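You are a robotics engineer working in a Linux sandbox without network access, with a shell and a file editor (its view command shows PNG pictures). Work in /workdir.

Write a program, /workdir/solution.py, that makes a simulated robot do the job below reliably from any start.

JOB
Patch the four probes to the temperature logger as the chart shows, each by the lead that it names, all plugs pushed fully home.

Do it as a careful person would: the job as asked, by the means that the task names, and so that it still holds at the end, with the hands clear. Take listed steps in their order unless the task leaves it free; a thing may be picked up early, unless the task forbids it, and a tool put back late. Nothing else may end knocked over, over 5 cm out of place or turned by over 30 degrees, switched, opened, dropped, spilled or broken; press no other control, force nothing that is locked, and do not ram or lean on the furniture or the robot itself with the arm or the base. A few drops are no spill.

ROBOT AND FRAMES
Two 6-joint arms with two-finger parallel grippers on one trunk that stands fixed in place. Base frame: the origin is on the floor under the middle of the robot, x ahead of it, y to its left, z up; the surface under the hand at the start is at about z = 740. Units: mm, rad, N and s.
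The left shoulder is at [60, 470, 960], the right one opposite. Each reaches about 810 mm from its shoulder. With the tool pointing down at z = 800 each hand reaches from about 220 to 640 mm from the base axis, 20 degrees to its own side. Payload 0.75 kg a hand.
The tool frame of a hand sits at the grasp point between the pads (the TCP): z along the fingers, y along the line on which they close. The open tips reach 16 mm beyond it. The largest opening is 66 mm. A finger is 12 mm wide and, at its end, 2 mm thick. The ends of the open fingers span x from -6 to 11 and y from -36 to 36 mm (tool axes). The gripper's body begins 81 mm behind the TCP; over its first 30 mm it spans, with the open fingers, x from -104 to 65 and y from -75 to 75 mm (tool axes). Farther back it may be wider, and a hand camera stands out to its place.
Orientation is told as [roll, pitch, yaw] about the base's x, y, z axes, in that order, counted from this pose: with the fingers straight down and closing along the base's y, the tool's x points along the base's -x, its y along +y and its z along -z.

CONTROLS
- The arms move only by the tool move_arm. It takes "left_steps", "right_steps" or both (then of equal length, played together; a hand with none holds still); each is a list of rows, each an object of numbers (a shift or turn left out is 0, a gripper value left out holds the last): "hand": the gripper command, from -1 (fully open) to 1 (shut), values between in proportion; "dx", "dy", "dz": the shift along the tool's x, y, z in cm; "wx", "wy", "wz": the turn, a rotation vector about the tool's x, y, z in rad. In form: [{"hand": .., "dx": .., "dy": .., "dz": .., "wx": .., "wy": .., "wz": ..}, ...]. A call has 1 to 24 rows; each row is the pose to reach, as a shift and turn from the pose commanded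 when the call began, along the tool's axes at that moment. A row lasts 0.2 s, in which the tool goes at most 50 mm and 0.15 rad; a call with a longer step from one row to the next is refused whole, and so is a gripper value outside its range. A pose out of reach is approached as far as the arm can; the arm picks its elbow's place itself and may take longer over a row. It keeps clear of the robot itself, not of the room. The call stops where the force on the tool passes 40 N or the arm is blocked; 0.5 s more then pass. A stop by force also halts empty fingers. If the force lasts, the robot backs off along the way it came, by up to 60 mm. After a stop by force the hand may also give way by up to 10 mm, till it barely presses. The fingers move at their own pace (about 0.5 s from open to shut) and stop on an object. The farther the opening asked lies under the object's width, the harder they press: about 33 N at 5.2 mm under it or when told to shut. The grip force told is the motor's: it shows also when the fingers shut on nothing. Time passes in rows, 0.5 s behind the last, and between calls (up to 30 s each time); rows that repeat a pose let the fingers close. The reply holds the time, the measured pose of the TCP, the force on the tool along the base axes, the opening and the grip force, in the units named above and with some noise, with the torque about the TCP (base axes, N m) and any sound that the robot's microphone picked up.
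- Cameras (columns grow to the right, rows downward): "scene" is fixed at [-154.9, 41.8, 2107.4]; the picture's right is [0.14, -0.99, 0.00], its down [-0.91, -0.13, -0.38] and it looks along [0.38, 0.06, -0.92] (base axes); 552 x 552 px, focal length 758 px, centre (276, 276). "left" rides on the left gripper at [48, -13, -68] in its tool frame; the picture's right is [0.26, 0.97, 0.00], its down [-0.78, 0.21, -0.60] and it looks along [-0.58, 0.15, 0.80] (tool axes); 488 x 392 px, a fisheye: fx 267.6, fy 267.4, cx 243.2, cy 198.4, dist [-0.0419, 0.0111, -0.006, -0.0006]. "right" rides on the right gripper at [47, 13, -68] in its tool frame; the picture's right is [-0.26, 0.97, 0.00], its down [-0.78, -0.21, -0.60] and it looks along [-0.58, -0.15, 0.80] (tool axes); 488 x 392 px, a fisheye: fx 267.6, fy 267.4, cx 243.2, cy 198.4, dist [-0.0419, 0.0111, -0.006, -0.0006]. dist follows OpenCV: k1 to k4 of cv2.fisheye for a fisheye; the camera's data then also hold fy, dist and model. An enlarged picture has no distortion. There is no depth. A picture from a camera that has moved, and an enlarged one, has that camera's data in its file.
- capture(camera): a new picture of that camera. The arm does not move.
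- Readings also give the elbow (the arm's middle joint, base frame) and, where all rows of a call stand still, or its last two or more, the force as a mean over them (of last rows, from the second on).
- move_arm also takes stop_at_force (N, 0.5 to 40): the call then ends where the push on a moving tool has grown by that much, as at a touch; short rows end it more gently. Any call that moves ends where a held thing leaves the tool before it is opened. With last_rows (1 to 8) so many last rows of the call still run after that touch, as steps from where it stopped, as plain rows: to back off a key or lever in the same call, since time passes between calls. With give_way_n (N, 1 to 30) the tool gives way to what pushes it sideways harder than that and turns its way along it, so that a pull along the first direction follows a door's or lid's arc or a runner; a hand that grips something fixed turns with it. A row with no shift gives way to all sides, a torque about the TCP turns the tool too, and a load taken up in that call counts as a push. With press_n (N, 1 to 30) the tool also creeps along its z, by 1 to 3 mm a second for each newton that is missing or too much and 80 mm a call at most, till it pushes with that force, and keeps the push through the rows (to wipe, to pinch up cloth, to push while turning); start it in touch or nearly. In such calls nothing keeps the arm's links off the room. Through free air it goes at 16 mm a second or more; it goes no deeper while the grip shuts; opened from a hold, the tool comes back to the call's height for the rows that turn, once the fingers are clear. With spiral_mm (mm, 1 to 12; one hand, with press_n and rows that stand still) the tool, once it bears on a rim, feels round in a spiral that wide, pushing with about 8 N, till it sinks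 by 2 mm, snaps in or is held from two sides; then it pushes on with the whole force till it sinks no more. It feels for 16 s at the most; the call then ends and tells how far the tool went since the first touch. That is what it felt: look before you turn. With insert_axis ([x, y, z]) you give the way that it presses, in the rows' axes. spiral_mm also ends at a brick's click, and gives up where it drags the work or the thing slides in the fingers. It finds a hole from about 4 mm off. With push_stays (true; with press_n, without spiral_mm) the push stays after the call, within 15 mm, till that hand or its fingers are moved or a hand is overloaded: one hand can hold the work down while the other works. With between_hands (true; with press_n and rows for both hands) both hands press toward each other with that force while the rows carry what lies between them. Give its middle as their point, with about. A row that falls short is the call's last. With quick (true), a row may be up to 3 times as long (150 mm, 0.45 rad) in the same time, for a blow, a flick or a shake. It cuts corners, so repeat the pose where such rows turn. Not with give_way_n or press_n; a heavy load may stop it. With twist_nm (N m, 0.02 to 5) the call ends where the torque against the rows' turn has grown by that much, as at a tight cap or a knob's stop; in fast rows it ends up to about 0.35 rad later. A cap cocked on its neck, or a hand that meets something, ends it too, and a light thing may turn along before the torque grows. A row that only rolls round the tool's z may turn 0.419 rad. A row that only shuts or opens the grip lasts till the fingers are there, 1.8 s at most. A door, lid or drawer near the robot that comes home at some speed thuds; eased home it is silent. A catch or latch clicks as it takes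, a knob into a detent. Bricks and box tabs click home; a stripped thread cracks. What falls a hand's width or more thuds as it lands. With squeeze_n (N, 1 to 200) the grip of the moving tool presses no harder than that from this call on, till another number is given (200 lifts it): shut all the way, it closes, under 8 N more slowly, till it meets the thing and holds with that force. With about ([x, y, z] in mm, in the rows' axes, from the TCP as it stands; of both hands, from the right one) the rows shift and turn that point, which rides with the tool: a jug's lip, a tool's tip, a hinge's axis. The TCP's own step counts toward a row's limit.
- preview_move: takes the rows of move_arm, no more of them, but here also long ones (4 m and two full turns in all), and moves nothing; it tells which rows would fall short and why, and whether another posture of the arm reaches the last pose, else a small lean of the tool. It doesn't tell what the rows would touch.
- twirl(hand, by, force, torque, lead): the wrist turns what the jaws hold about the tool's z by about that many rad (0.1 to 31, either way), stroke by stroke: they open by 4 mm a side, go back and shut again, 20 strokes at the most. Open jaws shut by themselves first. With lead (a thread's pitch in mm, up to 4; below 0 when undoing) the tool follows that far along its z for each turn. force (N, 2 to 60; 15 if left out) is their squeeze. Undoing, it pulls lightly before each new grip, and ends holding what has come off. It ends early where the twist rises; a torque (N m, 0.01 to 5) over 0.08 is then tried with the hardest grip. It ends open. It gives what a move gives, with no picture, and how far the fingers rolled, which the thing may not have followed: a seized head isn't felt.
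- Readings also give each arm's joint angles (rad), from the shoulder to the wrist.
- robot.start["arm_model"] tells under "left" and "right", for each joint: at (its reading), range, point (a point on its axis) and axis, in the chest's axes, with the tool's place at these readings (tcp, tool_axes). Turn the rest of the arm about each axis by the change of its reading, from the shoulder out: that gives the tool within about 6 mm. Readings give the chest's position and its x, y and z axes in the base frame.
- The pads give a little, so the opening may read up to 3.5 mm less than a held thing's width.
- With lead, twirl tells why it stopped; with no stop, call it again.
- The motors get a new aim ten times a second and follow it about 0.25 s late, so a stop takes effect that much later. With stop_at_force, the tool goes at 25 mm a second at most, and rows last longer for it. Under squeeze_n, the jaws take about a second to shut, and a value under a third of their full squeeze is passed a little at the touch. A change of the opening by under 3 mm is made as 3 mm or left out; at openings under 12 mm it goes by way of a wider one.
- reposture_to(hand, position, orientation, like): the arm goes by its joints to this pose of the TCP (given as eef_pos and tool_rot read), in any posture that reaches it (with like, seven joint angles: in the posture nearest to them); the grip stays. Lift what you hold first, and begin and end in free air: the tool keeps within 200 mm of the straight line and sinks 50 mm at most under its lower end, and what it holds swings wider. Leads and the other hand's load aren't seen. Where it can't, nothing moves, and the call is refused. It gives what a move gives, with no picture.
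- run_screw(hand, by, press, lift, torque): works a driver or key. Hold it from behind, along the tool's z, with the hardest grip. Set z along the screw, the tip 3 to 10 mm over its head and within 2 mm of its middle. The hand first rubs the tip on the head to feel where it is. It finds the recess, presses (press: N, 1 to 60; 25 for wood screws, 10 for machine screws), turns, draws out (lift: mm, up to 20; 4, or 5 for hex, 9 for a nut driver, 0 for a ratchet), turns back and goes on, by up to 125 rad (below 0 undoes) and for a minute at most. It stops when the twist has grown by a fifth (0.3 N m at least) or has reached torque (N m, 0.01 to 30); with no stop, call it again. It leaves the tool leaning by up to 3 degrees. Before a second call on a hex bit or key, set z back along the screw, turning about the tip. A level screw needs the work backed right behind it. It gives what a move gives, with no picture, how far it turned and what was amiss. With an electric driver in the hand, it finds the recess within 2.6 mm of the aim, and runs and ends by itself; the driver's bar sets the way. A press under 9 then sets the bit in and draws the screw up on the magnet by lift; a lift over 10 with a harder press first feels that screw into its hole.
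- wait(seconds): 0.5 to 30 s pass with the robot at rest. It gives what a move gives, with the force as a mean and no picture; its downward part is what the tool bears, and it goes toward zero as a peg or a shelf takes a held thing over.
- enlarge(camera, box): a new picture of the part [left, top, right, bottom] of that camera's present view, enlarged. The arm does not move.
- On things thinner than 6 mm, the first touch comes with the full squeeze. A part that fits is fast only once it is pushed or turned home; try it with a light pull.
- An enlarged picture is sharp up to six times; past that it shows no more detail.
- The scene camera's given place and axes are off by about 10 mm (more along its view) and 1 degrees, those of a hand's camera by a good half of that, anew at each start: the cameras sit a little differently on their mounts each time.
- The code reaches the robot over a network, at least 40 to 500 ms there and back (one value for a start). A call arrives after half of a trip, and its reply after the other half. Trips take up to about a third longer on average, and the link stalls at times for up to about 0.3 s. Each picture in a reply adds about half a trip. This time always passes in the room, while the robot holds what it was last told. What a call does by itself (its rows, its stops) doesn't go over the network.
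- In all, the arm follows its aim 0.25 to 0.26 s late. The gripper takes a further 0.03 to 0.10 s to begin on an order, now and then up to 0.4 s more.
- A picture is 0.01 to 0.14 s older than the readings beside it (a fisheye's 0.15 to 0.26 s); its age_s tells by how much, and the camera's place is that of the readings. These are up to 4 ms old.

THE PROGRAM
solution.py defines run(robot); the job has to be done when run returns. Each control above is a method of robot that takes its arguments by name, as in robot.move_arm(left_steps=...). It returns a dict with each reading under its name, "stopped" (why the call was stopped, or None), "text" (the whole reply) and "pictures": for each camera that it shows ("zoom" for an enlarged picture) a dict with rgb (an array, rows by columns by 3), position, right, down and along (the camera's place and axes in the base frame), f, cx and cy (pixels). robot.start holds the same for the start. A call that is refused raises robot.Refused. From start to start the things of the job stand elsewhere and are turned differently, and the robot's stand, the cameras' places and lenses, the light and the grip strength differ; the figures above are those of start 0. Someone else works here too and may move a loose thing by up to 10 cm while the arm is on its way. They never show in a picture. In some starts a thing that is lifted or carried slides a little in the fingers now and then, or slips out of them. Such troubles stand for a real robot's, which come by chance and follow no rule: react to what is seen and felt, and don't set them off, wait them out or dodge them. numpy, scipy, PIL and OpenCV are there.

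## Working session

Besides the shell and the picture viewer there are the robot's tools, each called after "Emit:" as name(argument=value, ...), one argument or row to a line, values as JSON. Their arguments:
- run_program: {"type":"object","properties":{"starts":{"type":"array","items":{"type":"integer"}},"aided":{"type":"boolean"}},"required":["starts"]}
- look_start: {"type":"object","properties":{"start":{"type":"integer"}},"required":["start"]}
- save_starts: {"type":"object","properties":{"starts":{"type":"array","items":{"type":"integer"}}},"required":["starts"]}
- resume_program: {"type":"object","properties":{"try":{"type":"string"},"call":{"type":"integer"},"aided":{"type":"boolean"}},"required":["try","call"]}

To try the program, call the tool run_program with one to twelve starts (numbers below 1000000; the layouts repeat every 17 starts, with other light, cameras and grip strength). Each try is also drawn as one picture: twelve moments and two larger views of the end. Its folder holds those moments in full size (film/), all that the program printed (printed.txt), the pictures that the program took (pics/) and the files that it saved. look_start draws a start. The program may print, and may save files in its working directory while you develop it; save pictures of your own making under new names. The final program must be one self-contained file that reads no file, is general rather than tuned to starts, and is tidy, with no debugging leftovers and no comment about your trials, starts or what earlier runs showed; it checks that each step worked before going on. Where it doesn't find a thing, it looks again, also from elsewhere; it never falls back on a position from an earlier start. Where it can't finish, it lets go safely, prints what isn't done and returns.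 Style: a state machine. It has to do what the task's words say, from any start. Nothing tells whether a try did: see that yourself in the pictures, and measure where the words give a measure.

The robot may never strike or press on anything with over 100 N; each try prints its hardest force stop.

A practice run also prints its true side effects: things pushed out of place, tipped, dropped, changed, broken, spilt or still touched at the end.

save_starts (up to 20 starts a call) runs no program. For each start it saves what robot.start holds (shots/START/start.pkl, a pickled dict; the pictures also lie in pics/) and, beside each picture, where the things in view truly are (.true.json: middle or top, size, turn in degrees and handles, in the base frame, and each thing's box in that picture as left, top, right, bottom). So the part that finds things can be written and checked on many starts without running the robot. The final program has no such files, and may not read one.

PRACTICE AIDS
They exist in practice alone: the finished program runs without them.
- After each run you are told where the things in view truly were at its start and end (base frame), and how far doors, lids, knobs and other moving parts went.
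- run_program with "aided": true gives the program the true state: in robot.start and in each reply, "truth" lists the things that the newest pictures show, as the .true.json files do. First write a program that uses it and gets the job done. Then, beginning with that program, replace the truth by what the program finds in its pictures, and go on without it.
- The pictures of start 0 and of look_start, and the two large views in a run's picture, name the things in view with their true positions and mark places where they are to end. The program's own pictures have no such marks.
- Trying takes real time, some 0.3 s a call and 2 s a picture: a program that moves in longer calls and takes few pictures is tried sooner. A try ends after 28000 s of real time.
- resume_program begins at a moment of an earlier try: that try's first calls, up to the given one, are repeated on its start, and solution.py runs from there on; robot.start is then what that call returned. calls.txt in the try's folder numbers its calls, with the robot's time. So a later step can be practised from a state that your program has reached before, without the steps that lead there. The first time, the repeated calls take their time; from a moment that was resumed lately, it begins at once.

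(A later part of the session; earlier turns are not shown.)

```bash
cd /workdir; sed -n 1,420p src/z_run.py
```

```text
# --------------------------------------------------------------------------- the job

OPEN = FULL_GAP
HOLDING = (10.0, 15.8)      # the openings that the fingers read round one plug
HANDS_APART = 260.0
MOST_MISSES = 4             # of a plug where it lies, before its lead is drawn elsewhere
MOST_SETBACKS = 16          # for one plug
SEATED = 9.2                # mm of pin in the socket, as seen; a plug that has not latched stands out farther
# Forces into the socket, to the left and upward: a plug that sticks is rocked as the push grows.
PUSHES = [(1, 0, 0), (3, 0, 0), (6, 0, 0), (10, 0, 0), (13, 0, 0), (16, 0, 0), (18, 0, 0), (19, 0, -4), (20, 0, -7),
          (21, 0, 5), (22, 4, 0), (23, -4, 0), (24, 0, -7), (26, 0, 8), (28, 0, 0), (30, 0, 0)]


class State(Enum):
    CALIBRATE = auto()
    FIND_BOXES = auto()
    READ_CHART = auto()
    MEASURE_SOCKETS = auto()
    SURVEY = auto()
    APPROACH = auto()
    GRIP = auto()
    LIFT = auto()
    BRING = auto()
    ALIGN = auto()
    PUSH = auto()
    RELEASE = auto()
    LAY_DOWN = auto()
    DRAG = auto()
    RECOVER = auto()
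    INSPECT = auto()
    REGRIP = auto()
    FINISH = auto()
    DONE = auto()


class End:
    """One end of a lead, and the socket that it is meant for."""

    def __init__(self, colour, pale, index):
        self.colour, self.pale, self.index, self.side = colour, pale, index, 1 if pale else -1
        self.arm = self.box = None          # the arm that reaches the socket, and the box's pose as it reads it
        self.sightings = {}                 # by arm, where the plug was last seen lying
        self.holder = self.held = None      # the arm that has the plug, and the plug's pose in its tool, as seen
        self.twist = 0.0                    # how far it is rolled there about its pin, beyond that pose
        self.tilt, self.roll = TILT, 0.0    # how the hand leans, and is rolled about the pin, to put it in
        self.grip, self.failed_grips = None, []
        self.setbacks = self.misses = 0     # in all, and while trying to grip it where it lies now
        self.in_the_way = False             # to be moved aside before another lead is put in
        self.home = False

    def __str__(self):
        return f"the {self.colour} plug for socket {self.index + 1} of the {'probe box' if self.pale else 'logger'}"

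    @property
    def socket(self):
        return self.box @ frame(socket_place(self.index))

    @property
    def gripped(self):
        """The plug's pose in the tool, less the error with which that hand's camera sees it."""
        return frame(-self.holder.bias) @ self.held

    @property
    def plug(self):
        return self.holder.pose @ self.gripped

    @property
    def tip(self):
        """The pin's tip in the socket's frame."""
        return apply(inv(self.socket) @ self.plug, PIN_TIP)

    def sighting(self, arm):
        """Where an arm has seen the plug lying, or else the other arm."""
        return self.sightings.get(arm, next(iter(self.sightings.values())))

    def tool_at(self, standoff, height=0.0):
        """The hand's pose that holds the pin square before its socket."""
        return raised(before(self.socket, standoff, self.roll), height) @ inv(self.gripped)

    @property
    def place(self):
        """Roughly where the plug is, if that is known."""
        if self.holder:
            return self.plug[:3, 3]
        if self.home:
            return apply(self.socket, -PLUG_HALF[0] * X)
        return next((pose[:3, 3] for pose in self.sightings.values()), None)


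class Job:
    """Each state is a method that returns the next state, or raises Setback."""

    def __init__(self, robot):
        self.robot = robot
        self.left, self.right = self.arms = Arm(robot, "left"), Arm(robot, "right")
        self.labels, self.maps = {}, {}
        self.ends = []                      # all eight
        self.picks = []                     # the (end, arm) still to be gripped for the lead in hand
        self.end = None                     # the one being worked on
        self.setbacks = 0                   # in all
        self.stalls = 0                     # setbacks since the work last got on
        self.inspections = 0

    def run(self, state=State.CALIBRATE):
        while state is not State.DONE:
            log(state.name, self.end)
            try:
                state = getattr(self, state.name.lower())()
            except (Setback, self.robot.Refused, np.linalg.LinAlgError) as trouble:
                log("SETBACK", trouble)
                state = self.after_setback(state, trouble)

    def after_setback(self, state, trouble):
        print(f"{state.name.lower()}: {trouble}")
        self.setbacks += 1
        self.stalls += 1
        if state is State.FINISH:
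            return State.DONE
        if state.value < State.SURVEY.value:
            return state if self.setbacks < 4 else State.FINISH
        if self.end:
            self.end.setbacks += 1
            self.end.misses += state in (State.APPROACH, State.GRIP)
        return State.RECOVER if self.setbacks < 80 else State.FINISH

    def other(self, arm):
        return self.right if arm is self.left else self.left

    def mate(self, end):
        return next(mate for mate in self.ends if mate.colour == end.colour and mate is not end)

    def in_hand(self):
        return [end for end in self.ends if end.holder]

    def perch(self, arm, variant=0):
        """Where an arm waits, high over its half of the table, which its camera then overlooks."""
        x, y = arm.boxes[arm.side > 0].pose[:2, 3] if arm.boxes else (500, 70 + arm.side * 150)
        forward, outward = ((0, 0), (70, -90), (40, 110), (-30, -60))[variant % 4]
        return lookout(arm, np.array([max(x - 255 + forward, 185), y + arm.side * (100 + outward), 1130]), 0.12)

    # ---- getting to know the bench

    def calibrate(self):
        """Find out how each camera sits on its hand, by the look of the fingers."""
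        best = {arm: 0.0 for arm in self.arms}
        for x, y in ((280, 400), (250, 300), (330, 480)):
            arms = [arm for arm in self.arms if best[arm] < 0.9]
            if arms:
                go({arm: [tool_pose([x, arm.side * y, 940])] for arm in arms}, gap=50)
            for arm in arms:
                view = arm.look(apply(arm.pose, finger_outline(arm.gap)[:, 0]), 10)
                fit = fit_fingers(view)
                log("fingers", arm.name, fit.found.mean(), (inv(fit.pose) @ view.pose)[:3, 3])
                if fit.found.mean() > best[arm]:
                    best[arm], arm.fix = fit.found.mean(), inv(arm.mount) @ inv(fit.pose) @ view.pose
                    note("fix", (arm.name, arm.fix))
        if min(best.values()) < 0.55:
            raise Setback("a camera does not show its fingers clearly")
        return State.FIND_BOXES

    def locate_box(self, arm, pale, guesses):
        """Look for a box at each guess in turn. Returns it and a close view of its face, or None twice."""
        for x, y in guesses:
            for _ in range(2):
                arm.go(lookout(arm, np.array([x - 160, y, 1000]), 0.55), gap=OPEN)
                rough = find_socket_row(arm.look(grid([x - 70, x + 70], [y - 200, y + 200], [780]), 15), pale)
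                view = arm.look(apply(rough, grid([0], [-112, 112], [-12, 38])))
                fit = fit_sockets(view, rough, pale, [0.05] * 3 + [15] * 3, 2.5)
                met = fit.found.sum() / len(socket_outline(0, pale))
                log("box", arm.name, pale, fit.pose[:3, 3], met)
                if met > 3.3:
                    return Box(fit.pose, pale), view
                if met < 1.5:
                    break
                x, y = fit.pose[:2, 3]
        return None, None

    def find_boxes(self):
        for arm in self.arms:
            pale, middle = arm.side > 0, 80 + arm.side * 160
            box, view = self.locate_box(arm, pale, [(510, middle + shift) for shift in (0, 150, -150)])
            if box is None:
                raise Setback(f"the {'probe box' if pale else 'logger'} is not to be seen")
            arm.boxes[pale] = box
            self.labels[pale] = [label_shape(view, box.socket(index)) for index in range(4)]
            arm.go(self.perch(arm, 2))
        for arm in self.arms:
            known = self.other(arm).boxes[arm.side < 0]
            arm.boxes[known.pale] = self.locate_box(arm, known.pale, [known.pose[:2, 3]])[0] or known
            arm.go(self.perch(arm, 2))
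        return State.READ_CHART

    def read_chart(self):
        middle = np.mean([box.pose[:3, 3] for box in self.left.boxes.values()], 0)
        for arm, aside, tilt in product(self.arms, (70, -40, 170), (1.1, 1.25)):
            arm.go(lookout(arm, np.array([middle[0] - 140, middle[1] + arm.side * aside, 1090]), tilt))
            view = arm.look(grid([middle[0] + 230], middle[1] + np.array([-330, 380]), [800, 1020]))
            rows = find_chart_rows(view)
            if rows:
                corners = on_chart(rows[1], (-1.2, 1.7), (-0.8, 3.6)).reshape(-1, 2)
                view = arm.look(view.eye + 500 * view.rays(corners))
            patches = read_chart(view, [self.labels[True], self.labels[False]])
            arm.go(self.perch(arm, 2))
            if patches:
                print("chart:", ", ".join(f"probe {a + 1} - {name} - CH {b + 1}" for name, (a, b) in patches.items()))
                self.ends = [End(colour, pale, index) for colour, sockets in patches.items()
                             for pale, index in zip((True, False), sockets)]
                return State.MEASURE_SOCKETS
        raise Setback("the chart cannot be read")

    def measure_sockets(self):
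        """Give each socket an arm that reaches it, and let that arm see it from where it will work."""
        for end in self.ends:
            ways = []
            for arm, tilt in product(self.arms, TILTS[1:]):
                socket = arm.boxes[end.pale].socket(end.index)
                roll = insertion_roll(arm, frame(8 * X) @ socket, end.pale, as_carried(ALONG, tilt))
                if roll is not None:
                    ways.append((abs(roll) + 0.5 * (arm.side != end.side) + tilt, arm, tilt, roll))
            if not ways:
                raise Setback(f"no arm reaches the socket of {end}")
            _, end.arm, end.tilt, end.roll = min(ways, key=lambda way: way[0])
            end.box = end.arm.boxes[end.pale].pose
        for arm in self.arms:
            for end in sorted((end for end in self.ends if end.arm is arm), key=lambda end: -end.socket[1, 3]):
                arm.go(raised(before(end.socket, 40, end.roll), 15) @ grip_pose(tilt=end.tilt), gap=OPEN)
                view = arm.look(apply(end.socket, grid([0], [-PITCH, PITCH], [0])), 22)
                steps = np.arange(-25, 25.1, 1.0)
                _, rough = best_shift(view, 100 * np.log(view.rgb + 30), socket_outline(end.index, end.pale), end.box,
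                                      grid([-5, 0, 5], steps, steps), 0.8 * pixel_scale(view, end.socket[:3, 3]))
                near = [index for index in range(4) if abs(index - end.index) < 2]
                fit = fit_sockets(view, rough, end.pale, [0.03] * 3 + [8] * 3, 2, near)
                log("socket", end, arm.name, end.roll, (fit.pose - end.box)[:3, 3], np.degrees(rotvec(fit.pose)), fit.found.mean(), len(fit.found))
                if fit.found.mean() < 0.7:
                    raise Setback(f"the socket of {end} is not to be seen")
                end.box = fit.pose
            arm.go(self.perch(arm))
        return State.SURVEY

    # ---- taking up a lead

    def map_table(self, arms, variant):
        """Look at the table from above and note where each loose plug lies."""
        go({arm: [self.perch(arm, variant)] for arm in arms}, gap=OPEN)
        for arm in arms:
            face, y = arm.boxes[arm.side > 0].pose[0, 3], arm.pose[1, 3]
            views = [arm.look(grid([face - 310, face + 40], [y + a, y + b], [TABLE_Z])) for a, b in ((-280, 15), (-15, 280))]
            self.maps[arm] = TableMap(views, (face - 370, y - 340), (face + 140, y + 340), arm.table + 7, arm.boxes.values())
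        for colour in COLOURS:
            lead = [end for end in self.ends if end.colour == colour]
            loose = [end for end in lead if not end.home and not end.holder]
            found = []
            for score, arm, pose in sorted(((plug.score, arm, plug.pose) for arm in arms
                                            for plug in self.maps[arm].plugs(colour)), key=lambda seen: -seen[0]):
                sight = unit(pose[:3, 3] - self.maps[arm].eye)
                if any(norm(np.cross(sight, end.place - pose[:3, 3])) < 40 for end in lead if end not in loose):
                    continue
                same = [seen for seen in found if any(gap_between(pose, other)[0] < 50 for other in seen.values())]
                if same:
                    same[0].setdefault(arm, pose)
                else:
                    found.append({arm: pose})
            found = sorted(found[:len(loose)], key=lambda seen: -next(iter(seen.values()))[1, 3])
            if len(found) == 1 and len(loose) == 2:
                found = found + [{}] if next(iter(found[0].values()))[1, 0] > 0 else [{}] + found
            for end, seen in zip(loose, found + [{}, {}]):
                end.sightings = seen

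    def grip_for(self, end, arm, **more):
        """The best grip of an arm on a plug where it was last seen; None if it is out of sight or reach."""
        if not end.sightings:
            return None
        boxes = {**arm.boxes, **{near.pale: Box(near.box, near.pale) for near in self.ends if near.arm is arm}}
        seated = [boxes[other.pale].plug_in(other.index) for other in self.ends if other.home]

        @lru_cache(maxsize=None)
        def suits(along, tilt):
            return arm is not end.arm or insertion_roll(arm, end.socket, end.pale, as_carried(along, tilt)) is not None

        return plan_grip(arm, end.sighting(arm), end.side, [*boxes.values(), *seated], suits, **more)

    def hands_for(self, ends):
        """Pairs of a plug and an arm that can grip it, each arm once at most."""
        picks = []
        for end in ends:
            first = end.arm if self.mate(end).home else self.arms[end.side < 0]
            free = [arm for arm in (first, self.other(first)) if arm not in [pick[1] for pick in picks]]
            picks += [(end, arm) for arm in free if self.grip_for(end, arm)][:1]
        return picks

    def loop(self, arm, colour):
        """Where a lead will lie once it is in its sockets, as an arm reads it."""
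        return loop_between(*(arm.boxes[end.pale].socket(end.index)[:3, 3] for end in self.ends if end.colour == colour))

    def lies_under(self, end, colour):
        """Whether a loose plug would be hard to get at once another lead is in its sockets."""
        arm = self.arms[end.side < 0]
        if end.colour == colour or not end.sightings:
            return False
        place = end.sighting(arm)[:3, 3]
        room = norm((self.loop(arm, colour) - place)[:, :2], axis=1).min()
        return room < (70 if arm.clearance(place[None]) < CRAMPED else 36)

    def rank(self, colour, loose):
        """First comes a lead that is begun, then one that lies on top, covers no plug, and is near the boxes."""
        lead = [end for end in self.ends if end.colour == colour]
        above = sum(any(table_map.lies_over(other, colour) for table_map in self.maps.values())
                    for other in {end.colour for end in loose} - {colour})
        return (max(end.setbacks for end in lead) // 8, not any(end.home for end in lead), above,
                sum(self.lies_under(end, colour) for end in loose),
                -max([end.place[0] for end in lead if end.sightings], default=0))

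    def survey(self):
        """Choose the next lead, and the hands that take its plugs or first move one that is in its way."""
        self.end, self.stalls, self.picks = None, 0, []
        loose = [end for end in self.ends if not end.home and end.setbacks < MOST_SETBACKS]
        if not loose:
            return State.INSPECT
        for variant in range(4):
            self.map_table(self.arms, variant)
            log("seen", [(end.colour[0], end.side, end.place.round() if end.sightings else None) for end in loose])
            colour = min(sorted({end.colour for end in loose}), key=lambda colour: self.rank(colour, loose))
            log("ranks", [(c[0], self.rank(c, loose)[:4]) for c in {end.colour for end in loose}])
            lead = [end for end in loose if end.colour == colour]
            if all(end.sightings for end in lead):
                break
        for end in loose:
            end.in_the_way = end.setbacks < 3 and self.lies_under(end, colour)
        for end in lead:
            if end.misses >= MOST_MISSES or not any(self.grip_for(end, arm) for arm in self.arms):
                self.end = end
                return State.DRAG
        self.picks = self.hands_for([end for end in loose if end.in_the_way])[:1] or self.hands_for(lead)
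        return State.APPROACH

    def see_lying(self, arm, end, span, depth):
        """Find a lying plug anew, about where it was last seen. Returns the hand's pose for its grip."""
        plug = end.sighting(arm)
        for span in (span, span + 9):
            view = arm.look(plug[:3, 3], 26 + 2 * span)
            fit = fit_lying_plug(view, end.colour, plug, span, depth)
            log("lying", fit.pose[:3, 3], np.degrees(Rotation.from_matrix(fit.pose[:3, :3]).as_euler("xyz")))
            if made_out(view, end.colour, fit):
                end.sightings = {arm: fit.pose}
                self.check_uncovered(end, view, fit.pose)
                return levelled(fit.pose) @ end.grip.tool
        raise Setback(f"{end} is no longer where it was")

    def check_uncovered(self, end, view, pose):
        """A cord that is gripped along with a plug would be pulled out of its socket."""
        if end.setbacks < MOST_SETBACKS / 2 and is_crossed(view, end.colour, pose):
            end.misses = MOST_MISSES
            raise Setback(f"another cord lies over {end}")

    def hover(self, arm, tool, distance=HOVER):
        """Come down from above to a place back along the fingers from a grip."""
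        pose = first_easy(arm, (backed(tool, share * distance) for share in (1, 0.75, 0.5)), WIDE)
        route = [first_easy(arm, (raised(pose, up) for up in (70, 35, 0)), WIDE), pose]
        if gap_between(arm.aim, pose)[1] < 0.6 and gap_between(arm.aim, pose)[0] < 100:
            route = [pose]
        elif arm.aim[2, 3] < route[0][2, 3]:
            route = [first_easy(arm, (raised(arm.aim, up) for up in (70, 35, 0)))] + route
        arm.go(*route, gap=WIDE)

    def approach(self):
        """Look at a plug and what lies round it from close by, and plan the grip."""
        end, arm = self.picks[0]
        self.end, end.grip = end, self.grip_for(end, arm)
        if end.grip is None:
            raise Setback(f"{end} is out of sight or reach")
        plug = end.sighting(arm)
        self.hover(arm, levelled(plug) @ end.grip.tool)
        view = arm.look(plug[:3, 3], 65)
        seen = TableMap([view], plug[:2, 3] - 110, plug[:2, 3] + 110, plug[2, 3], arm.boxes.values(), 6).plugs(end.colour)
        if not seen:
            raise Setback(f"{end} is no longer where it was")
        end.sightings = {arm: min(seen, key=lambda sighting: gap_between(sighting.pose, plug)[0]).pose}
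        self.see_lying(arm, end, 5, 14)
        error, plug = (end.sighting(arm) - plug)[:3, 3], end.sighting(arm)
        if norm(error) < 45:    # from high above, the table looks a little shifted
            self.maps[arm].corner += error
        around = TableMap([view], plug[:2, 3] - 45, plug[:2, 3] + 45, plug[2, 3] - 4, arm.boxes.values())
        end.grip = self.grip_for(end, arm, clutter=around.clutter(end.colour), shun=end.failed_grips)
        if end.grip is None:
            raise Setback(f"{end} is out of reach")
        tool = levelled(plug) @ end.grip.tool
        log("grip", apply(end.grip.tool, TIP_Z * Z), Rotation.from_matrix(end.grip.tool[:3, :3] @ DOWN).as_euler("ZXY") * 57.3, end.grip.gap, end.grip.cost, arm.clearance(plug[None, :3, 3]))
        if gap_between(arm.aim, tool)[1] > 0.35:
            self.hover(arm, tool)
            tool = self.see_lying(arm, end, 14, 8)
        arm.go(backed(tool, 42))
        return State.GRIP

    def grip(self):
        """Lower the fingers round a plug, looking on the way, and close them."""
        end, arm = self.picks[0]
        grip, tips = end.grip, TIP_Z * Z
        tool = self.see_lying(arm, end, 9, 5)
        arm.set_gap(grip.gap)
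        for back in (18, 16, 14.5):
            arm.creep(backed(tool, back), tips, arm.pose[:3, 2])
            tool = self.see_lying(arm, end, 6, 2)
            log("off", apply(inv(tool) @ arm.pose, tips) - tips)
            if abs(apply(inv(tool) @ arm.pose, tips)[1]) < 0.7 * (grip.gap - grip.snug) / 2:
                break
        plug = end.sighting(arm)
        end.failed_grips.append(tool)
        if grip.rise > 0.7:
            arm.creep(backed(tool, grip.rise + 1), tips, plug[:3, 0])
            log("pre", apply(inv(tool) @ arm.pose, tips) - tips, arm.force)
            arm.set_gap(grip.snug)
        arm.creep(tool, tips, plug[:3, 0])
        log("at", apply(inv(tool) @ arm.pose, tips) - tips, arm.force)
        held = inv(arm.pose) @ plug
        arm.set_gap(0)
        log("gap", arm.gap)
        if arm.gap > HOLDING[0]:
            self.check_uncovered(end, arm.look(plug[:3, 3], 30), arm.pose @ between_pads(held, arm.gap)[0])
        out = way_out(arm, plug[:3, 3])
        if arm.gap > CORD_RADIUS and (out[0] > 20 or arm.clearance(plug[None, :3, 3]) < CRAMPED - 10):
```

```bash
cd /workdir; sed -n 420,714p src/z_run.py
```

```text
        if arm.gap > CORD_RADIUS and (out[0] > 20 or arm.clearance(plug[None, :3, 3]) < CRAMPED - 10):
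            slides = (frame(share * out + 3 * Z) @ arm.aim for share in (1, 0.6, 0.3))
            arm.go(first_easy(arm, slides, otherwise=arm.aim), step=10)     # there it is easier to take if it slips
            log("slid", arm.gap, arm.force)
        if grip.by_boot:
            raise Setback(f"{end} had to be drawn away from the box first")
        if not HOLDING[0] < arm.gap < HOLDING[1]:
            raise Setback(f"the fingers did not close on {end} alone")
        end.holder, (end.held, end.twist) = arm, between_pads(held, arm.gap)
        arm.floor, end.failed_grips, end.misses, self.stalls = plug[2, 3], [], 0, 0
        self.picks.pop(0)
        self.see_held(end, True)
        if grip.flipped or end.in_the_way:
            self.picks = []
            return State.LAY_DOWN
        return State.APPROACH if self.picks else State.LIFT

    def lift(self):
        """Raise the held plugs clear of the other leads, the boxes and the stand, giving their cord a little slack."""
        routes = {}
        for end in self.in_hand():
            arm, plug = end.holder, end.plug
            slack, away = frame(-6 * plug[:3, 0]), way_out(arm, plug[:3, 3])
            if plug[2, 3] > arm.floor + 25:
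                routes[arm] = [arm.aim, first_easy(arm, [frame(away) @ arm.aim], otherwise=arm.aim)]
                continue
            starts = [shift @ backed(arm.aim, back) for shift in (slack, np.eye(4)) for back in (25, 12)]
            first = first_easy(arm, starts + [raised(arm.aim, 15), frame(away / 3 + 15 * Z) @ arm.aim])
            routes[arm] = [first, first_easy(arm, [frame(away + up * Z) @ slack @ first for up in (45, 25)] + [first])]
        if routes:
            go(routes, step=15)
        return State.BRING

    # ---- putting a plug in

    def see_held(self, end, loose, view=None):
        """Find the plug in the fingers anew. Returns whether it was made out."""
        arm = end.holder
        if arm.gap < HOLDING[0]:
            raise Setback(f"{end} has slipped out")
        view = view or arm.look(end.plug[:3, 3], 30)
        held = end.held @ turn(end.twist * X)
        fit = fit_held_plug(view, end.colour, held, loose)
        if not loose and gap_between(fit.pose, view.tool @ held)[0] > 1:
            fit = fit_held_plug(view, end.colour, held, True)
        log("held", apply(inv(view.tool) @ fit.pose, [0, 0, 0]), grip_figures(frame(-arm.bias) @ inv(view.tool) @ fit.pose) * [1, 1, 57.3], untwisted(inv(view.tool) @ fit.pose)[1], arm.gap)
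        if not made_out(view, end.colour, fit):
            return False
        end.held, end.twist = untwisted(inv(view.tool) @ fit.pose)
        return True

    def see_socket(self, end, loose):
        """Find the held plug and its socket in one picture. Returns whether the plug was made out."""
        view = end.arm.look([end.socket[:3, 3], apply(end.plug, -PIN_TIP)], 16)
        if not self.see_held(end, loose, view):
            return False
        plug = view.tool @ end.held @ turn(end.twist * X)
        fit = fit_ring_past_plug(view, end.box, end.pale, end.index, plug, 5 if loose else 2)
        log("ring", (fit.pose - end.box)[:3, 3], fit.found.mean(), len(fit.found))
        if fit.found.sum() >= 14 and fit.found.mean() > 0.5:
            end.box = fit.pose
        log("tip", end.tip, np.degrees(rotvec(inv(before(end.socket, 0, end.roll)) @ end.plug)), "F", end.arm.force)
        return True

    def ready(self, end):
        """Whether a plug lies so in the hand that this hand can put it in; sets the roll for that."""
        if end.holder is not end.arm or end.setbacks >= MOST_SETBACKS or not well_held(end.gripped):
            return False
        roll = insertion_roll(end.arm, end.socket, end.pale, end.gripped)
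        end.roll = end.roll if roll is None else roll
        return roll is not None

    def bring(self):
        """Carry one plug to above its socket, while the other hand holds the other end nearby."""
        held = self.in_hand()
        if not held:
            return State.SURVEY
        ready = [end for end in held if self.see_held(end, True) and self.ready(end)]
        if not ready or self.stalls > 3:
            self.end = max(held, key=lambda end: end.setbacks)
            return State.LAY_DOWN
        self.end = end = ready[0]
        routes = {mate.holder: [self.waiting_pose(mate, end)] for mate in held if mate is not end}
        go({end.arm: [end.tool_at(25, 45)], **routes}, step=22)
        return State.ALIGN

    def waiting_pose(self, mate, end):
        """Where a hand holds one plug of a lead while the other one is put in."""
        side = mate.holder.side
        apart = max(HANDS_APART - side * (mate.socket - end.socket)[1, 3], 0)
        plugs = [frame([0, side * (apart + more), 40]) @ before(mate.socket, standoff, roll)
                 for more in (0, 50, 100, 150) for standoff in (60, 100, 140, 180, 220) for roll in (0, mate.roll)]
        spans = [gap_between(plug, before(end.socket, 0))[0] for plug in plugs]
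        return first_easy(mate.holder, (plug @ inv(mate.held) for plug, span in zip(plugs, spans)
                                        if span <= max(MOST_APART, spans[0])))

    def align(self):
        """Bring the pin square before the hole: forward and downward only, with a look after each step."""
        end, arm = self.end, self.end.arm
        arm.go(end.tool_at(24, 1), step=15)
        if not self.see_socket(end, True) or not self.ready(end):
            raise Setback(f"{end} has shifted in the fingers")
        for standoff, height in ((14, 2), (8, 0.7), (4.5, 0), (2, 0)):
            arm.creep(end.tool_at(standoff, height), apply(end.gripped, PIN_TIP), end.socket[:3, 0])
            if not self.see_socket(end, False) or not well_held(end.gripped):
                raise Setback(f"{end} has shifted in the fingers")
            if end.tip[0] > -6.5 and norm(end.tip[1:]) < 0.9:
                break
        if norm(end.tip[1:]) > 2:
            raise Setback(f"{end} does not line up with its socket")
        return State.PUSH

    def press(self, end, start, depth, force):
        """From the pose start, aim the pin so deep into its socket, with a force in the socket's axes."""
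        axes, pin = end.socket[:3, :3], apply(end.gripped, PIN_TIP)
        target = frame(apply(end.socket, [depth, 0, 0.3]) - apply(start, pin)) @ start
        reply = end.arm.press(target, pin, axes[:, 0] * np.sign(force[0]), axes @ force)
        log("press", depth, force, end.tip, end.arm.force, reply.get("heard"), reply["stopped"])
        return reply

    def push(self):
        """Push along the pin, harder and harder, till the plug snaps home."""
        end, arm = self.end, self.end.arm
        start, snapped = arm.pose, False
        for force in PUSHES:
            reply = self.press(end, start, np.clip(end.tip[0] + 3, 3, PIN_LENGTH), force)
            snapped = "snap" in str(reply.get("heard"))
            if snapped or reply["stopped"] or (force[0] >= 10 and end.tip[0] < 3):
                break
        if not reply["stopped"]:
            snapped |= "snap" in str(self.press(end, start, end.tip[0], (0, 0, 0)).get("heard"))
        if self.see_socket(end, False) and end.tip[0] > 5.5:
            error = (end.tip - PIN_LENGTH * X) * [snapped, 1, 1]    # the hole shows where the pin truly is
            if norm(error) < 4.5:
                arm.bias = arm.bias + 0.7 * arm.pose[:3, :3].T @ end.socket[:3, :3] @ error
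            log("bias", arm.name, arm.bias)
        if not snapped or end.tip[0] < 6:
            raise Setback(f"{end} did not go home")
        return State.RELEASE

    def pull_out(self, end):
        """Draw a plug that is in or at its socket straight back."""
        start = end.arm.pose
        for force in range(2, 33, 3):
            if end.tip[0] < -1:
                break
            self.press(end, start, end.tip[0] - 5, (-force, 0, 0))
        self.press(end, start, -18, (0, 0, 0))

    def release(self):
        end, arm = self.end, self.end.arm
        end.home, end.holder, end.sightings, self.end, self.stalls = True, None, {}, None, 0
        self.mate(end).misses = 0
        arm.set_gap(28)
        arm.go(first_easy(arm, (backed(arm.aim, back) for back in (45, 30))), step=15)
        self.withdraw(arm)
        return State.BRING

    def withdraw(self, arm):
        """Take an empty hand up and away."""
        ups = [frame([-back, 0, up]) @ arm.aim for up in (70, 40, 0) for back in (20, 50, 0, -30)]
        arm.go(first_easy(arm, ups, otherwise=arm.aim), self.perch(arm))

    # ---- when things go otherwise

    def lay_down(self):
        """Put a plug on a free spot of the table, to be gripped anew."""
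        end, arm = self.end, self.end.holder
        clutter = [table_map.clutter(end.colour) for table_map in self.maps.values()]
        tool = free_spot(arm, end, self.mate(end), np.concatenate(clutter)) @ inv(end.held)
        route = [raised(tool, 30), raised(tool, 18)]
        if end.plug[2, 3] < arm.floor + 25:
            route.insert(0, first_easy(arm, (backed(arm.aim, back) for back in (28, 15)), otherwise=arm.aim))
        arm.go(*route, step=18)
        arm.creep(raised(tool, 2), end.held[:3, 3], X)
        log("laid", end.plug[:3, 3], arm.force)
        end.setbacks += 1
        self.let_go(arm)
        self.end, self.stalls = None, 0
        return State.LIFT

    def drag(self):
        """Draw a lead along by its cord, to bring out a plug that cannot be seen or gripped where it is."""
        end, start = self.end, self.mate(self.end).place
        end.misses, end.failed_grips = 0, []
        start = apply(end.socket, -LEAD_LENGTH * end.side * Y) if start is None else start
        arms = sorted(self.arms[::end.side], key=lambda arm: arm not in end.sightings)
        grips = ((arm, cord_grip(arm, self.maps[arm].cord_spots(end.colour, start))) for arm in arms)
        arm, grip = next((grip for grip in grips if grip[1]), (None, None))
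        if grip:
            place, way = grip[0][:3, 3], grip[0][:3, 0]
            self.hover(arm, grip[1], 60)
            close = TableMap([arm.look(place, 60)], place[:2] - 70, place[:2] + 70, arm.floor - 5, arm.boxes.values())
            grip = cord_grip(arm, sorted(close.cord_spots(end.colour, start), key=lambda spot: norm(spot[:3, 3] - place)))
        if not grip:
            raise Setback(f"the cord of {end} is nowhere to be gripped")
        spot, tool = grip
        arm.go(raised(tool, 18), gap=24)
        for height in range(6, -16, -2):
            arm.creep(raised(tool, height), TIP_Z * Z, tool[:3, 0])
            log("down", height, (arm.pose - tool)[:3, 3], arm.force)
            if arm.pose[2, 3] > tool[2, 3] + height + 1.2 and arm.force[2] > 6:
                break
        arm.set_gap(0)
        log("cord gap", arm.gap)
        if not 0.3 < arm.gap < 3 * CORD_RADIUS:
            raise Setback(f"the fingers did not close on the cord of {end} alone")
        pull = 80 * way + way_out(arm, spot[:3, 3] + 80 * way)
        pose = first_easy(arm, (frame(share * pull + 12 * Z) @ arm.pose for share in (1, 0.7, 0.4)))
        arm.go(raised(arm.pose, 12), pose, step=12)
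        end.setbacks += 1
        self.let_go(arm)
        return State.SURVEY

    def let_go(self, arm):
        for end in self.in_hand():
            if end.holder is arm:
                end.holder, end.sightings = None, {arm: end.plug}
        arm.set_gap(max(arm.gap, 27))
        arm.go(first_easy(arm, (backed(arm.aim, 40), raised(arm.aim, 30)), otherwise=arm.aim), step=15)
        self.withdraw(arm)

    def recover(self):
        """Take stock of what the hands still hold, and go on from there."""
        self.end = None
        for arm in self.arms:
            end = next((end for end in self.in_hand() if end.holder is arm), None)
            if end is None or arm.gap < HOLDING[0] or self.stalls > 5:
                if arm.aim[2, 3] < 1000:
                    self.let_go(arm)
            elif end.arm is arm and end.tip[0] > -8 and norm(end.tip[1:]) < 20:
                self.pull_out(end)
        if self.picks and self.in_hand() and self.stalls < 4 and self.picks[0][0].misses < MOST_MISSES:
            self.map_table([self.picks[0][1]], self.stalls - 1)
            return State.APPROACH
        if self.picks:
            self.picks, self.stalls = [], 0
        return State.LIFT

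    # ---- checking the work

    def seated_depth(self, end):
        """How deep a plug's pin is in its socket, seen with the hand above it; None if it is not there."""
        view = end.arm.look(apply(end.socket, -16 * X), 36)
        plug = before(end.socket, -PIN_LENGTH, end.roll + end.twist)
        end.box = fit_ring_past_plug(view, end.box, end.pale, end.index, plug, 6).pose
        fit, out = fit_seated_plug(view, end.colour, before(end.socket, -PIN_LENGTH, end.roll + end.twist))
        return PIN_LENGTH - out if made_out(view, end.colour, fit) else None

    def inspect(self):
        """Look at every plug once more, since one lead can drag at another."""
        self.inspections += 1
        if self.inspections > 6:
            return State.FINISH
        for arm in self.arms:
            ends = [end for end in self.ends if end.home and end.arm is arm]
            for end in sorted(ends, key=lambda end: -end.socket[1, 3]):
                self.hover(arm, before(end.socket, -PIN_LENGTH, end.roll) @ grip_pose(tilt=end.tilt), 45)
                depth = self.seated_depth(end)
                log("inspect", end, depth)
                if depth is None or depth < SEATED:
                    print(f"inspect: {end} is not home")
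                    end.home = False
                    if depth is not None:
                        self.end, end.sightings = end, {arm: before(end.socket, -depth, end.roll)}
                        return State.REGRIP
            self.withdraw(arm)
        again = any(not end.home and end.setbacks < MOST_SETBACKS for end in self.ends)
        return State.SURVEY if again else State.FINISH

    def regrip(self):
        """Take hold of a plug that is only partly in its socket."""
        end, arm = self.end, self.end.arm
        plug = end.sightings[arm]
        arm.set_gap(28)
        for back in (17, 0):
            arm.creep(backed(plug @ grip_pose(tilt=end.tilt), back), TIP_Z * Z, plug[:3, 0])
        held = frame(arm.bias) @ inv(arm.pose) @ plug
        arm.set_gap(0)
        end.holder, (end.held, end.twist) = arm, between_pads(held, arm.gap)
        if not self.see_held(end, True):
            raise Setback(f"{end} is not to be made out in the fingers")
        return State.PUSH

    def finish(self):
        undone = [str(end) for end in self.ends if not end.home] if self.ends else ["all four leads"]
        print("not done: " + "; ".join(undone) if undone else "all eight plugs are home")
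        for arm in self.arms:
            if arm.aim[2, 3] < 1000:
                self.let_go(arm)
        return State.DONE


def run(robot):
    Job(robot).run()
```

```bash
cd /workdir; cat src/d_arm.py src/c_models.py
```

```text
# --------------------------------------------------------------------------- the arms

ROW_KEYS = ("dx", "dy", "dz", "wx", "wy", "wz")
DEAD_BAND = np.array([4.5, 4.3, 6.5, 2.0, 2.0, 3.5]) / 1000     # rad that a joint lags by friction,
LOADED_BAND = np.array([0, 0.015, 0, 0, 0, 0]) / 1000           # and more for each mm that the arm reaches out
LAG_FADES = 22.0                                                # s in which a joint creeps after its aim
STIFFNESS = np.array([80.0, 200, 200, 50, 110, 20]) * 1000      # N mm per rad
STAND_FRONT, STAND_TOP, STAND_POSTS = 178.0, 838.0, 400.0       # its x and z, and the y where the arms' posts begin


class Setback(Exception):
    """A step did not work; the state machine decides how to go on."""


def tool_pose(place, yaw=0.0, tilt=0.0, roll=0.0):
    """Fingers down, then tilted forward, rolled about the forward line and turned about the vertical."""
    return frame(place) @ turn(yaw * Z) @ turn(roll * X) @ turn(-tilt * Y) @ frame(axes=DOWN)


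def play(plans, gap=None, **options):
    """Command equally long lists of poses, a row each, for one arm or both. Returns the last reply."""
    arms = list(plans)
    for first in range(0, len(plans[arms[0]]), 24):
        parts = {arm: plans[arm][first:first + 24] for arm in arms}
        reply = arms[0].robot.move_arm(**{f"{arm.name}_steps": arm.rows(parts[arm], gap) for arm in arms}, **options)
        if "out of reach" in reply["text"]:
            reply = dict(reply, stopped=reply["stopped"] or "a pose is out of reach")
        for arm in arms:
            arm.moved(reply, parts[arm][-1])
        if reply["stopped"]:
            break
    return reply


def go(routes, gap=None, step=40.0):
    """Move one arm or both through free air, by way of equally many poses."""
    plans = {arm: [arm.aim] for arm in routes}
    for ends in zip(*routes.values()):
        legs = [(arm, plans[arm][-1], end) for arm, end in zip(routes, ends)]
        count = max(len(arm.path(start, end, step)) for arm, start, end in legs)
        for arm, start, end in legs:
            plans[arm] += arm.path(start, end, step, count)
    count = max(map(len, plans.values())) + 1
    reply = play({arm: (aims + aims[-1:] * count)[1:count] for arm, aims in plans.items()}, gap)
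    if reply["stopped"]:
        raise Setback(f"a move was stopped ({reply['stopped']})")


def off_stand(points):
    """How far points are from the space that the robot keeps free round its stand and its shoulders."""
    top = np.where(np.abs(points[:, 1]) > STAND_POSTS, STAND_TOP + 70, STAND_TOP)
    return np.maximum(points[:, 0] - STAND_FRONT, points[:, 2] - top).min()


class Arm:
    """One arm with its gripper and camera. Poses are in the base frame as this arm reads it."""

    def __init__(self, robot, name):
        self.robot, self.name, self.side = robot, name, 1 if name == "left" else -1
        start = robot.start
        chest = frame(start["chest position"], np.transpose(start["chest axes"]))
        self.linkage = Linkage(start["arm_model"][name], chest)
        self.read(start)
        self.aim = self.pose
        self.lag = self.sag = np.zeros(6)   # what the joints are behind their aims, by friction and otherwise
        self.lens = {key: value for key, value in start["pictures"][name].items() if key != "rgb"}
        self.lens_size = np.array(start["pictures"][name]["rgb"].shape[1::-1])
        self.mount = inv(self.pose) @ View(self.lens).pose
        self.fix = np.eye(4)                # how the camera truly sits on its mount
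        self.balance = np.ones(3)           # gains that turn the table grey
        self.bias = 2.8 * unit(TIP_Z * Z - self.mount[:3, 3])   # blur shrinks a plug, so it looks farther off
        self.floor = TABLE_Z + PLUG_HALF[2]                     # the height that this arm reads for a lying plug
        self.boxes = {}                     # by their paleness, where this arm has seen them

    @property
    def table(self):
        """The table's height as this arm reads it."""
        return self.boxes[self.side > 0].pose[2, 3] - SOCKET_Z

    @property
    def face(self):
        """The x of the boxes' faces as this arm reads it."""
        return min(box.pose[0, 3] for box in self.boxes.values())

    @property
    def middle(self):
        """The y of the middle of all sockets as this arm reads it."""
        return np.mean([box.pose[1, 3] for box in self.boxes.values()])

    @property
    def band(self):
        return DEAD_BAND + LOADED_BAND * norm((self.pose[:3, 3] - self.linkage.points[1])[:2])

    def clearance(self, points):
        return min(box.distances(points).min() for box in self.boxes.values())

    def read(self, reply):
        def value(key):
            return np.array(reply[f"{self.name}_{key}"], float)

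        self.pose = frame(value("eef_pos"), Rotation.from_euler("xyz", value("tool_rot")).as_matrix() @ DOWN)
        self.gap, self.force, self.time = float(value("finger_gap")), value("ft_force"), reply["t"]

    def rows(self, aims, gap):
        steps = [inv(self.aim) @ aim for aim in aims]
        hand = {} if gap is None else {"hand": float(np.clip(1 - 2 * gap / FULL_GAP, -1, 1))}
        return [dict(zip(ROW_KEYS, map(float, np.r_[step[:3, 3] / 10, rotvec(step)])), **hand) for step in steps]

    def moved(self, reply, aim):
        """Take in a move's readings, and reckon how far each joint now lags behind its aim."""
        poses, then = [self.aim, aim, self.pose], self.time
        self.read(reply)
        joints = [self.linkage.solve(pose) for pose in poses + [self.pose]]
        self.aim = self.pose if reply["stopped"] else aim
        if reply["stopped"] or any(angles is None for angles in joints):
            self.lag = self.sag = np.zeros(6)
            return
        asked, made = joints[1] - joints[0], joints[3] - joints[2]
        lag = self.lag * np.exp(-max(self.time - then - 3, 0) / LAG_FADES) + asked - made
        self.lag = np.where(np.abs(made) > 0.02, np.sign(made), np.clip(lag / self.band, -1, 1)) * self.band
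        self.sag = joints[1] - joints[3] - self.lag

    def angles(self, pose):
        joints = self.linkage.solve(pose)
        if joints is None:
            raise Setback("a pose is out of reach")
        return joints

    def ease(self, pose, gap=None):
        """The least angle that a pose leaves to a joint's stop, a straight wrist or (at 50 mm a rad) the stand."""
        joints = self.linkage.solve(pose)
        if joints is None:
            return -1.0
        hull = apply(pose, gripper_hull(round(self.gap if gap is None else gap)))
        return min(self.linkage.slack(joints), joints[4] - 0.2, off_stand(hull) / 50)

    def path(self, start, end, step, count=1):
        """Rows along a straight line; the tool turns the way its joints would take it."""
        first, last = self.angles(start), self.angles(end)
        distance, angle = gap_between(start, end)
        count = int(np.ceil(max(distance / step, angle / 0.11, np.abs(last - first).max() / 0.2, count)))
        while True:
            aims = [start]
            for share in np.arange(1, count) / count:
                between = self.linkage.forward(first + share * (last - first))[0]
                aims.append(frame(start[:3, 3] + share * (end - start)[:3, 3], between[:3, :3]))
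            aims.append(end)
            if all(gap_between(a, b)[1] < 0.14 for a, b in zip(aims, aims[1:])):
                return aims[1:]
            count += 2

    def go(self, *poses, gap=None, step=40.0):
        go({self: poses}, gap, step)

    def shift_aim(self, change, step=8.0):
        """Move the aim of each joint by an angle."""
        aim = self.angles(self.aim)
        end = self.linkage.forward(aim + change)[0] @ inv(self.linkage.forward(aim)[0]) @ self.aim
        return play({self: self.path(self.aim, end, step) + [end]})

    def slopes(self, point):
        """How the tool turns, and a point of it shifts, with each joint."""
        _, slopes = self.linkage.forward(self.angles(self.pose))
        slopes[3:] += np.cross(slopes[:3].T, self.pose[:3, :3] @ point).T
        return slopes

    def creep(self, target, point, way):
        """A short, exact move of a point of the tool; along way it may be less exact.

        A joint's aim leads by what friction holds back. That is least certain where a joint turns
        back, so the three heavy joints stay still when the others can do nearly as well.
        """
        weights = np.diag([70.0] * 3 + [1.0] * 3)
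        weights[3:, 3:] -= 0.6 * np.outer(way, way)
        effects = weights @ self.slopes(point)
        wanted = effects @ (self.angles(target) - self.angles(self.pose))
        plans = []
        for heavy in product((False, True), repeat=3):
            moving, step = np.r_[heavy, [True] * 3], np.zeros(6)
            step[moving] = np.linalg.lstsq(effects[:, moving], wanted, rcond=None)[0]
            doubt = moving * np.where(step * self.lag > 0, 0.001, 0.003) * norm(effects, axis=0)
            plans.append((np.hypot(norm(effects @ step - wanted), norm(doubt)), step, moving))
        _, step, moving = min(plans, key=lambda plan: plan[0])
        lead = self.band * np.clip(step * norm(effects, axis=0) / 0.4, -1, 1)
        reply = self.shift_aim(moving * (step + lead - self.lag))
        if reply["stopped"]:
            raise Setback(f"a move was stopped ({reply['stopped']})")

    def press(self, target, point, way, force):
        """Move along way to a pose, and aim so far beyond it that a point of the tool pushes with a force."""
        wanted, slopes, sag = self.angles(target), self.slopes(point)[3:], self.sag
        lead = self.band * np.clip((wanted - self.angles(frame(-3 * way) @ target)) / 0.002, -1, 1)
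        reply = self.shift_aim(wanted + sag + lead + force @ slopes / STIFFNESS - self.angles(self.aim), 4)
        if not reply["stopped"]:
            self.sag = sag
        return reply

    def set_gap(self, gap, **options):
        play({self: [self.aim] * 2}, gap, **options)

    def look(self, points, margin=0.0):
        """An enlarged picture of the given points and a margin (mm) round them."""
        camera = View(self.lens)
        camera.pose = self.pose @ self.mount @ self.fix
        points = np.reshape(points, (-1, 3))
        pixels = camera.project(points)
        pad = margin * camera.focal[0] / norm(points - camera.eye, axis=1, keepdims=True)
        low = np.clip((pixels - pad).min(0), 0, self.lens_size - 60)
        return self.enlarge(np.r_[low, np.clip((pixels + pad).max(0), low + 60, self.lens_size)])

    def enlarge(self, box):
        """A picture of this hand's camera with the table's tint taken out; .tool is the tool's pose in it."""
        reply = self.robot.enlarge(camera=self.name, box=[int(side) for side in box])
        view = View(reply["pictures"]["zoom"], self.fix)
        view.tool, view.gap = view.pose @ inv(self.mount @ self.fix), self.gap
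        tint = table_tint(view, self.boxes.values())
        self.balance = self.balance if tint is None else tint
        view.rgb = view.rgb * self.balance.astype(np.float32)
        return view
# --------------------------------------------------------------------------- the things and their outlines

TABLE_Z = 740.0
TABLE_DEPTH = 300.0                     # from its near edge to the faces of the boxes
TIP_Z = 16.0                            # the fingertips, in the tool frame
FULL_GAP = 66.0
PLUG_HALF = np.array([15.0, 7.0, 7.0])  # a plug's body; its x points along the pin
PLUG_ROUND = 2.5
PIN_LENGTH = 10.0
BOOT_LENGTH = 10.0                      # the black sleeve where the cord leaves the body
BOOT_RADII = (3.05, 4.8)
CORD_RADIUS = 2.0
LEAD_LENGTH = 555.0                     # with the bodies of both plugs
PITCH = 56.0                            # from socket to socket
SOCKET_Z = 42.0
RING_RADII = (3.25, 9.15, 10.6)          # the hole, the bright ring and the dark rim round it

# A lead's look against the grey-balanced table: its hue, how vivid it is at the least (blue has to
# outdo the logger), and the mix of red, green and blue that shows its edges.
Look = namedtuple("Look", "hue vivid mix")
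COLOURS = {"red": Look(0, 1.0, X - Y), "yellow": Look(87, 1.0, Y - Z),
           "green": Look(158, 1.0, Y - X), "blue": Look(245, 1.5, Z - X)}


def finger_outline(gap):
    """The edges of both fingertips as the hand's camera sees them, in the tool frame."""
    parts = []
    for side in (1, -1):
        flip = np.array([1, side, 1])
        near, far = np.array([5.44, gap / 2, TIP_Z]), np.array([-4.35, gap / 2, TIP_Z])
        outer, inner = np.array([0.204, 0.435, -1]), np.array([-0.352, 0.096, -1])
        corner = near + 1.93 * Y
        parts += [edge((corner + 2 * outer) * flip, (corner + 16 * outer) * flip, 14, X + Z),
                  edge((near - 1.5 * X) * flip, (far + 1.5 * X) * flip, 10, (Z - Y) * flip),
                  edge((far + 2 * inner) * flip, (far + 24 * inner) * flip, 14, (-X - Y) * flip)]
    return np.concatenate(parts)


def behind_fingers(points, eye, gap, margin):
    """Which points (tool frame) the fingers hide from the eye."""
    depths = np.arange(0.0, 72.0, 1.5)
    share = (TIP_Z - depths - eye[2]) / np.maximum(points[:, 2:] - eye[2], 1e-3)
    x, y = (eye[k] + share * (points[:, k:k + 1] - eye[k]) for k in (0, 1))
    y = np.abs(y) - gap / 2
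    inside = ((share < 1) & (x > -4.35 - 0.352 * depths - margin) & (x < 5.44 + 0.21 * depths + margin)
              & (y > 0.096 * depths - margin) & (y < 2 + 0.44 * depths + margin))
    return inside.any(1)


@lru_cache(maxsize=None)
def gripper_hull(gap):
    """Points on the outside of the fingers, their rail, the cameras and the wrist, in the tool frame."""
    depths = np.arange(0.0, 97.0, 8.0)
    width = gap / 2 + np.minimum(2 + 0.42 * depths, 26)
    lines = np.linspace(np.maximum(-4.4 - 0.352 * depths, -26), np.minimum(5.5 + 0.21 * depths, 22), 3)
    fingers = [np.stack([x, side * width, TIP_Z - depths], 1) for x in lines for side in (1, -1)]
    return np.concatenate(fingers + [grid([-25, 32], np.arange(-75, 76, 15), [-81, -95, -108]),
                                     grid([-104, -80, -55], [-24, 0, 24], [-92, -128]),
                                     grid([45, 65], [-25, 0, 25], [-58, -85]),
                                     grid([-32, 32], [-36, 36], [-130, -165, -200])])


def behind_block(points, eye, low, high):
    """Which points an upright block, given by two corners, hides from the eye."""
    sight = points - eye
    sight = np.where(np.abs(sight) < 1e-6, 1e-6, sight)
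    first, second = (low - eye) / sight, (high - eye) / sight
    enter, leave = np.minimum(first, second).max(1), np.maximum(first, second).min(1)
    return (enter < leave) & (enter < 1) & (leave > 0)


def behind_plug(points, eye, margin):
    """Which points (plug frame) a plug's body hides from the eye."""
    return behind_block(points, eye, -PLUG_HALF - margin, PLUG_HALF + margin)


def behind_rod(points, eye, xs, radii):
    """Which points (plug frame) a round part on the plug's axis hides from the eye."""
    share = np.linspace(0.6, 0.995, 80)[:, None]
    spots = eye + share * (points - eye)[:, None]
    radius = np.interp(spots[..., 0], xs, radii, left=0, right=0)
    return np.any(norm(spots[..., 1:], axis=-1) < radius, 1)


def plug_outline(eye, colour):
    """The silhouette of a plug's rounded body and of its boot, from an eye in the plug's frame."""
    mix = COLOURS[colour].mix
    core, body = PLUG_HALF - PLUG_ROUND, []
    for k, axis in enumerate(np.eye(3)):
        others = [i for i in range(3) if i != k]
        for signs in grid((1, -1), (1, -1)):
            middle = np.zeros(3)
            middle[others] = signs * core[others]
            sight = (eye - middle) * (1 - axis)
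            lean = min(PLUG_ROUND / norm(sight), 1.0)
            for way in (1, -1):
                normal = lean * unit(sight) + way * np.sqrt(1 - lean ** 2) * np.cross(axis, unit(sight))
                if np.all(normal[others] * signs >= 0):
                    touch = middle + PLUG_ROUND * normal
                    body.append(edge(touch - core[k] * axis, touch + core[k] * axis, int(3 * core[k]), -normal, mix))
    body = np.concatenate(body)
    base, end = -PLUG_HALF[0], -PLUG_HALF[0] - BOOT_LENGTH
    body = body[~behind_rod(body[:, 0], eye, (end, base), np.add(BOOT_RADII, 0.7))]

    sight = unit(eye * (1 - X))
    boot = []
    for way in (1, -1):
        lean = BOOT_RADII[1] / norm(eye[1:])
        slope = (BOOT_RADII[1] - BOOT_RADII[0]) / BOOT_LENGTH
        lean = np.clip(lean + slope * (eye[0] - base) / norm(eye[1:]), -1, 1)
        normal = lean * sight + way * np.sqrt(1 - lean ** 2) * np.cross(X, sight)
        boot.append(edge(end * X + BOOT_RADII[0] * normal, base * X + BOOT_RADII[1] * normal, 14, normal)[1:-4])
    boot = np.concatenate(boot)
    parts = [body, boot[~behind_plug(boot[:, 0], eye, 0.3)]]
    if eye[0] < base - 10:
        collar = ring(base * X, BOOT_RADII[1], 1, 48, mix)
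        rim = ring(end * X, BOOT_RADII[0], 1, 48)
        clear = np.abs(rim[:, 0] @ np.cross(X, sight)) > CORD_RADIUS
        parts += [collar[collar[:, 2] @ sight > 0.3], rim[clear & (rim[:, 2] @ sight < 0)]]
    return np.concatenate(parts)


def socket_place(index):
    """A socket in its box's frame: x into the face, y to the left, z up, from the middle of the row."""
    return (1.5 - index) * PITCH * Y


def loop_between(first, second):
    """Points along a lead, seen from above, when its plugs are in the sockets at two places."""
    angles = np.linspace(0, np.pi, 60)
    across, out = np.sign(np.cos(angles)) * np.abs(np.cos(angles)) ** 0.8, np.abs(np.sin(angles)) ** 0.8
    loops = [(first + second + np.outer(across, first - second)) / 2 - np.outer(out, depth * X)
             for depth in range(40, 280, 5)]
    return min(loops, key=lambda loop: abs(norm(np.diff(loop, axis=0), axis=1).sum() - LEAD_LENGTH))


def socket_outline(index, pale_face):
    centre = socket_place(index)
    rings = [ring(centre, RING_RADII[0], 1, 16), ring(centre, RING_RADII[1], -1, 40)]
    return np.concatenate(rings + [ring(centre, RING_RADII[2], 1, 40)] * pale_face)


class Block:
    """An upright block, given by two corners in the frame of its pose."""

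    def __init__(self, pose, low, high):
        self.pose, self.low, self.high = pose, np.array(low), np.array(high)

    def hides(self, points, eye, margin=0.0):
        """Which points the block hides, with its face put forward by a margin."""
        to_block = inv(self.pose)
        return behind_block(apply(to_block, points), apply(to_block, eye), self.low - margin * X, self.high)

    def distances(self, points):
        """How far points are from the block; below 0 inside it."""
        local = apply(inv(self.pose), points)
        outside = np.maximum(self.low - local, local - self.high)
        return norm(np.maximum(outside, 0), axis=-1) + np.minimum(outside.max(-1), 0)


class Box(Block):
    """The pale probe box or the dark logger; its pose is that of the middle of its row of sockets."""

    def __init__(self, pose, pale):
        depth, height = (80, 95) if pale else (120, 130)
        super().__init__(pose, (0, -122, -SOCKET_Z - 30), (depth, 122, height - SOCKET_Z))
        self.pale = pale

    def socket(self, index):
        return self.pose @ frame(socket_place(index))

    def plug_in(self, index):
        """The space that a seated plug and the start of its cord take up."""
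        return Block(self.socket(index), (-46, -8, -9), (0, 8, 8))
```

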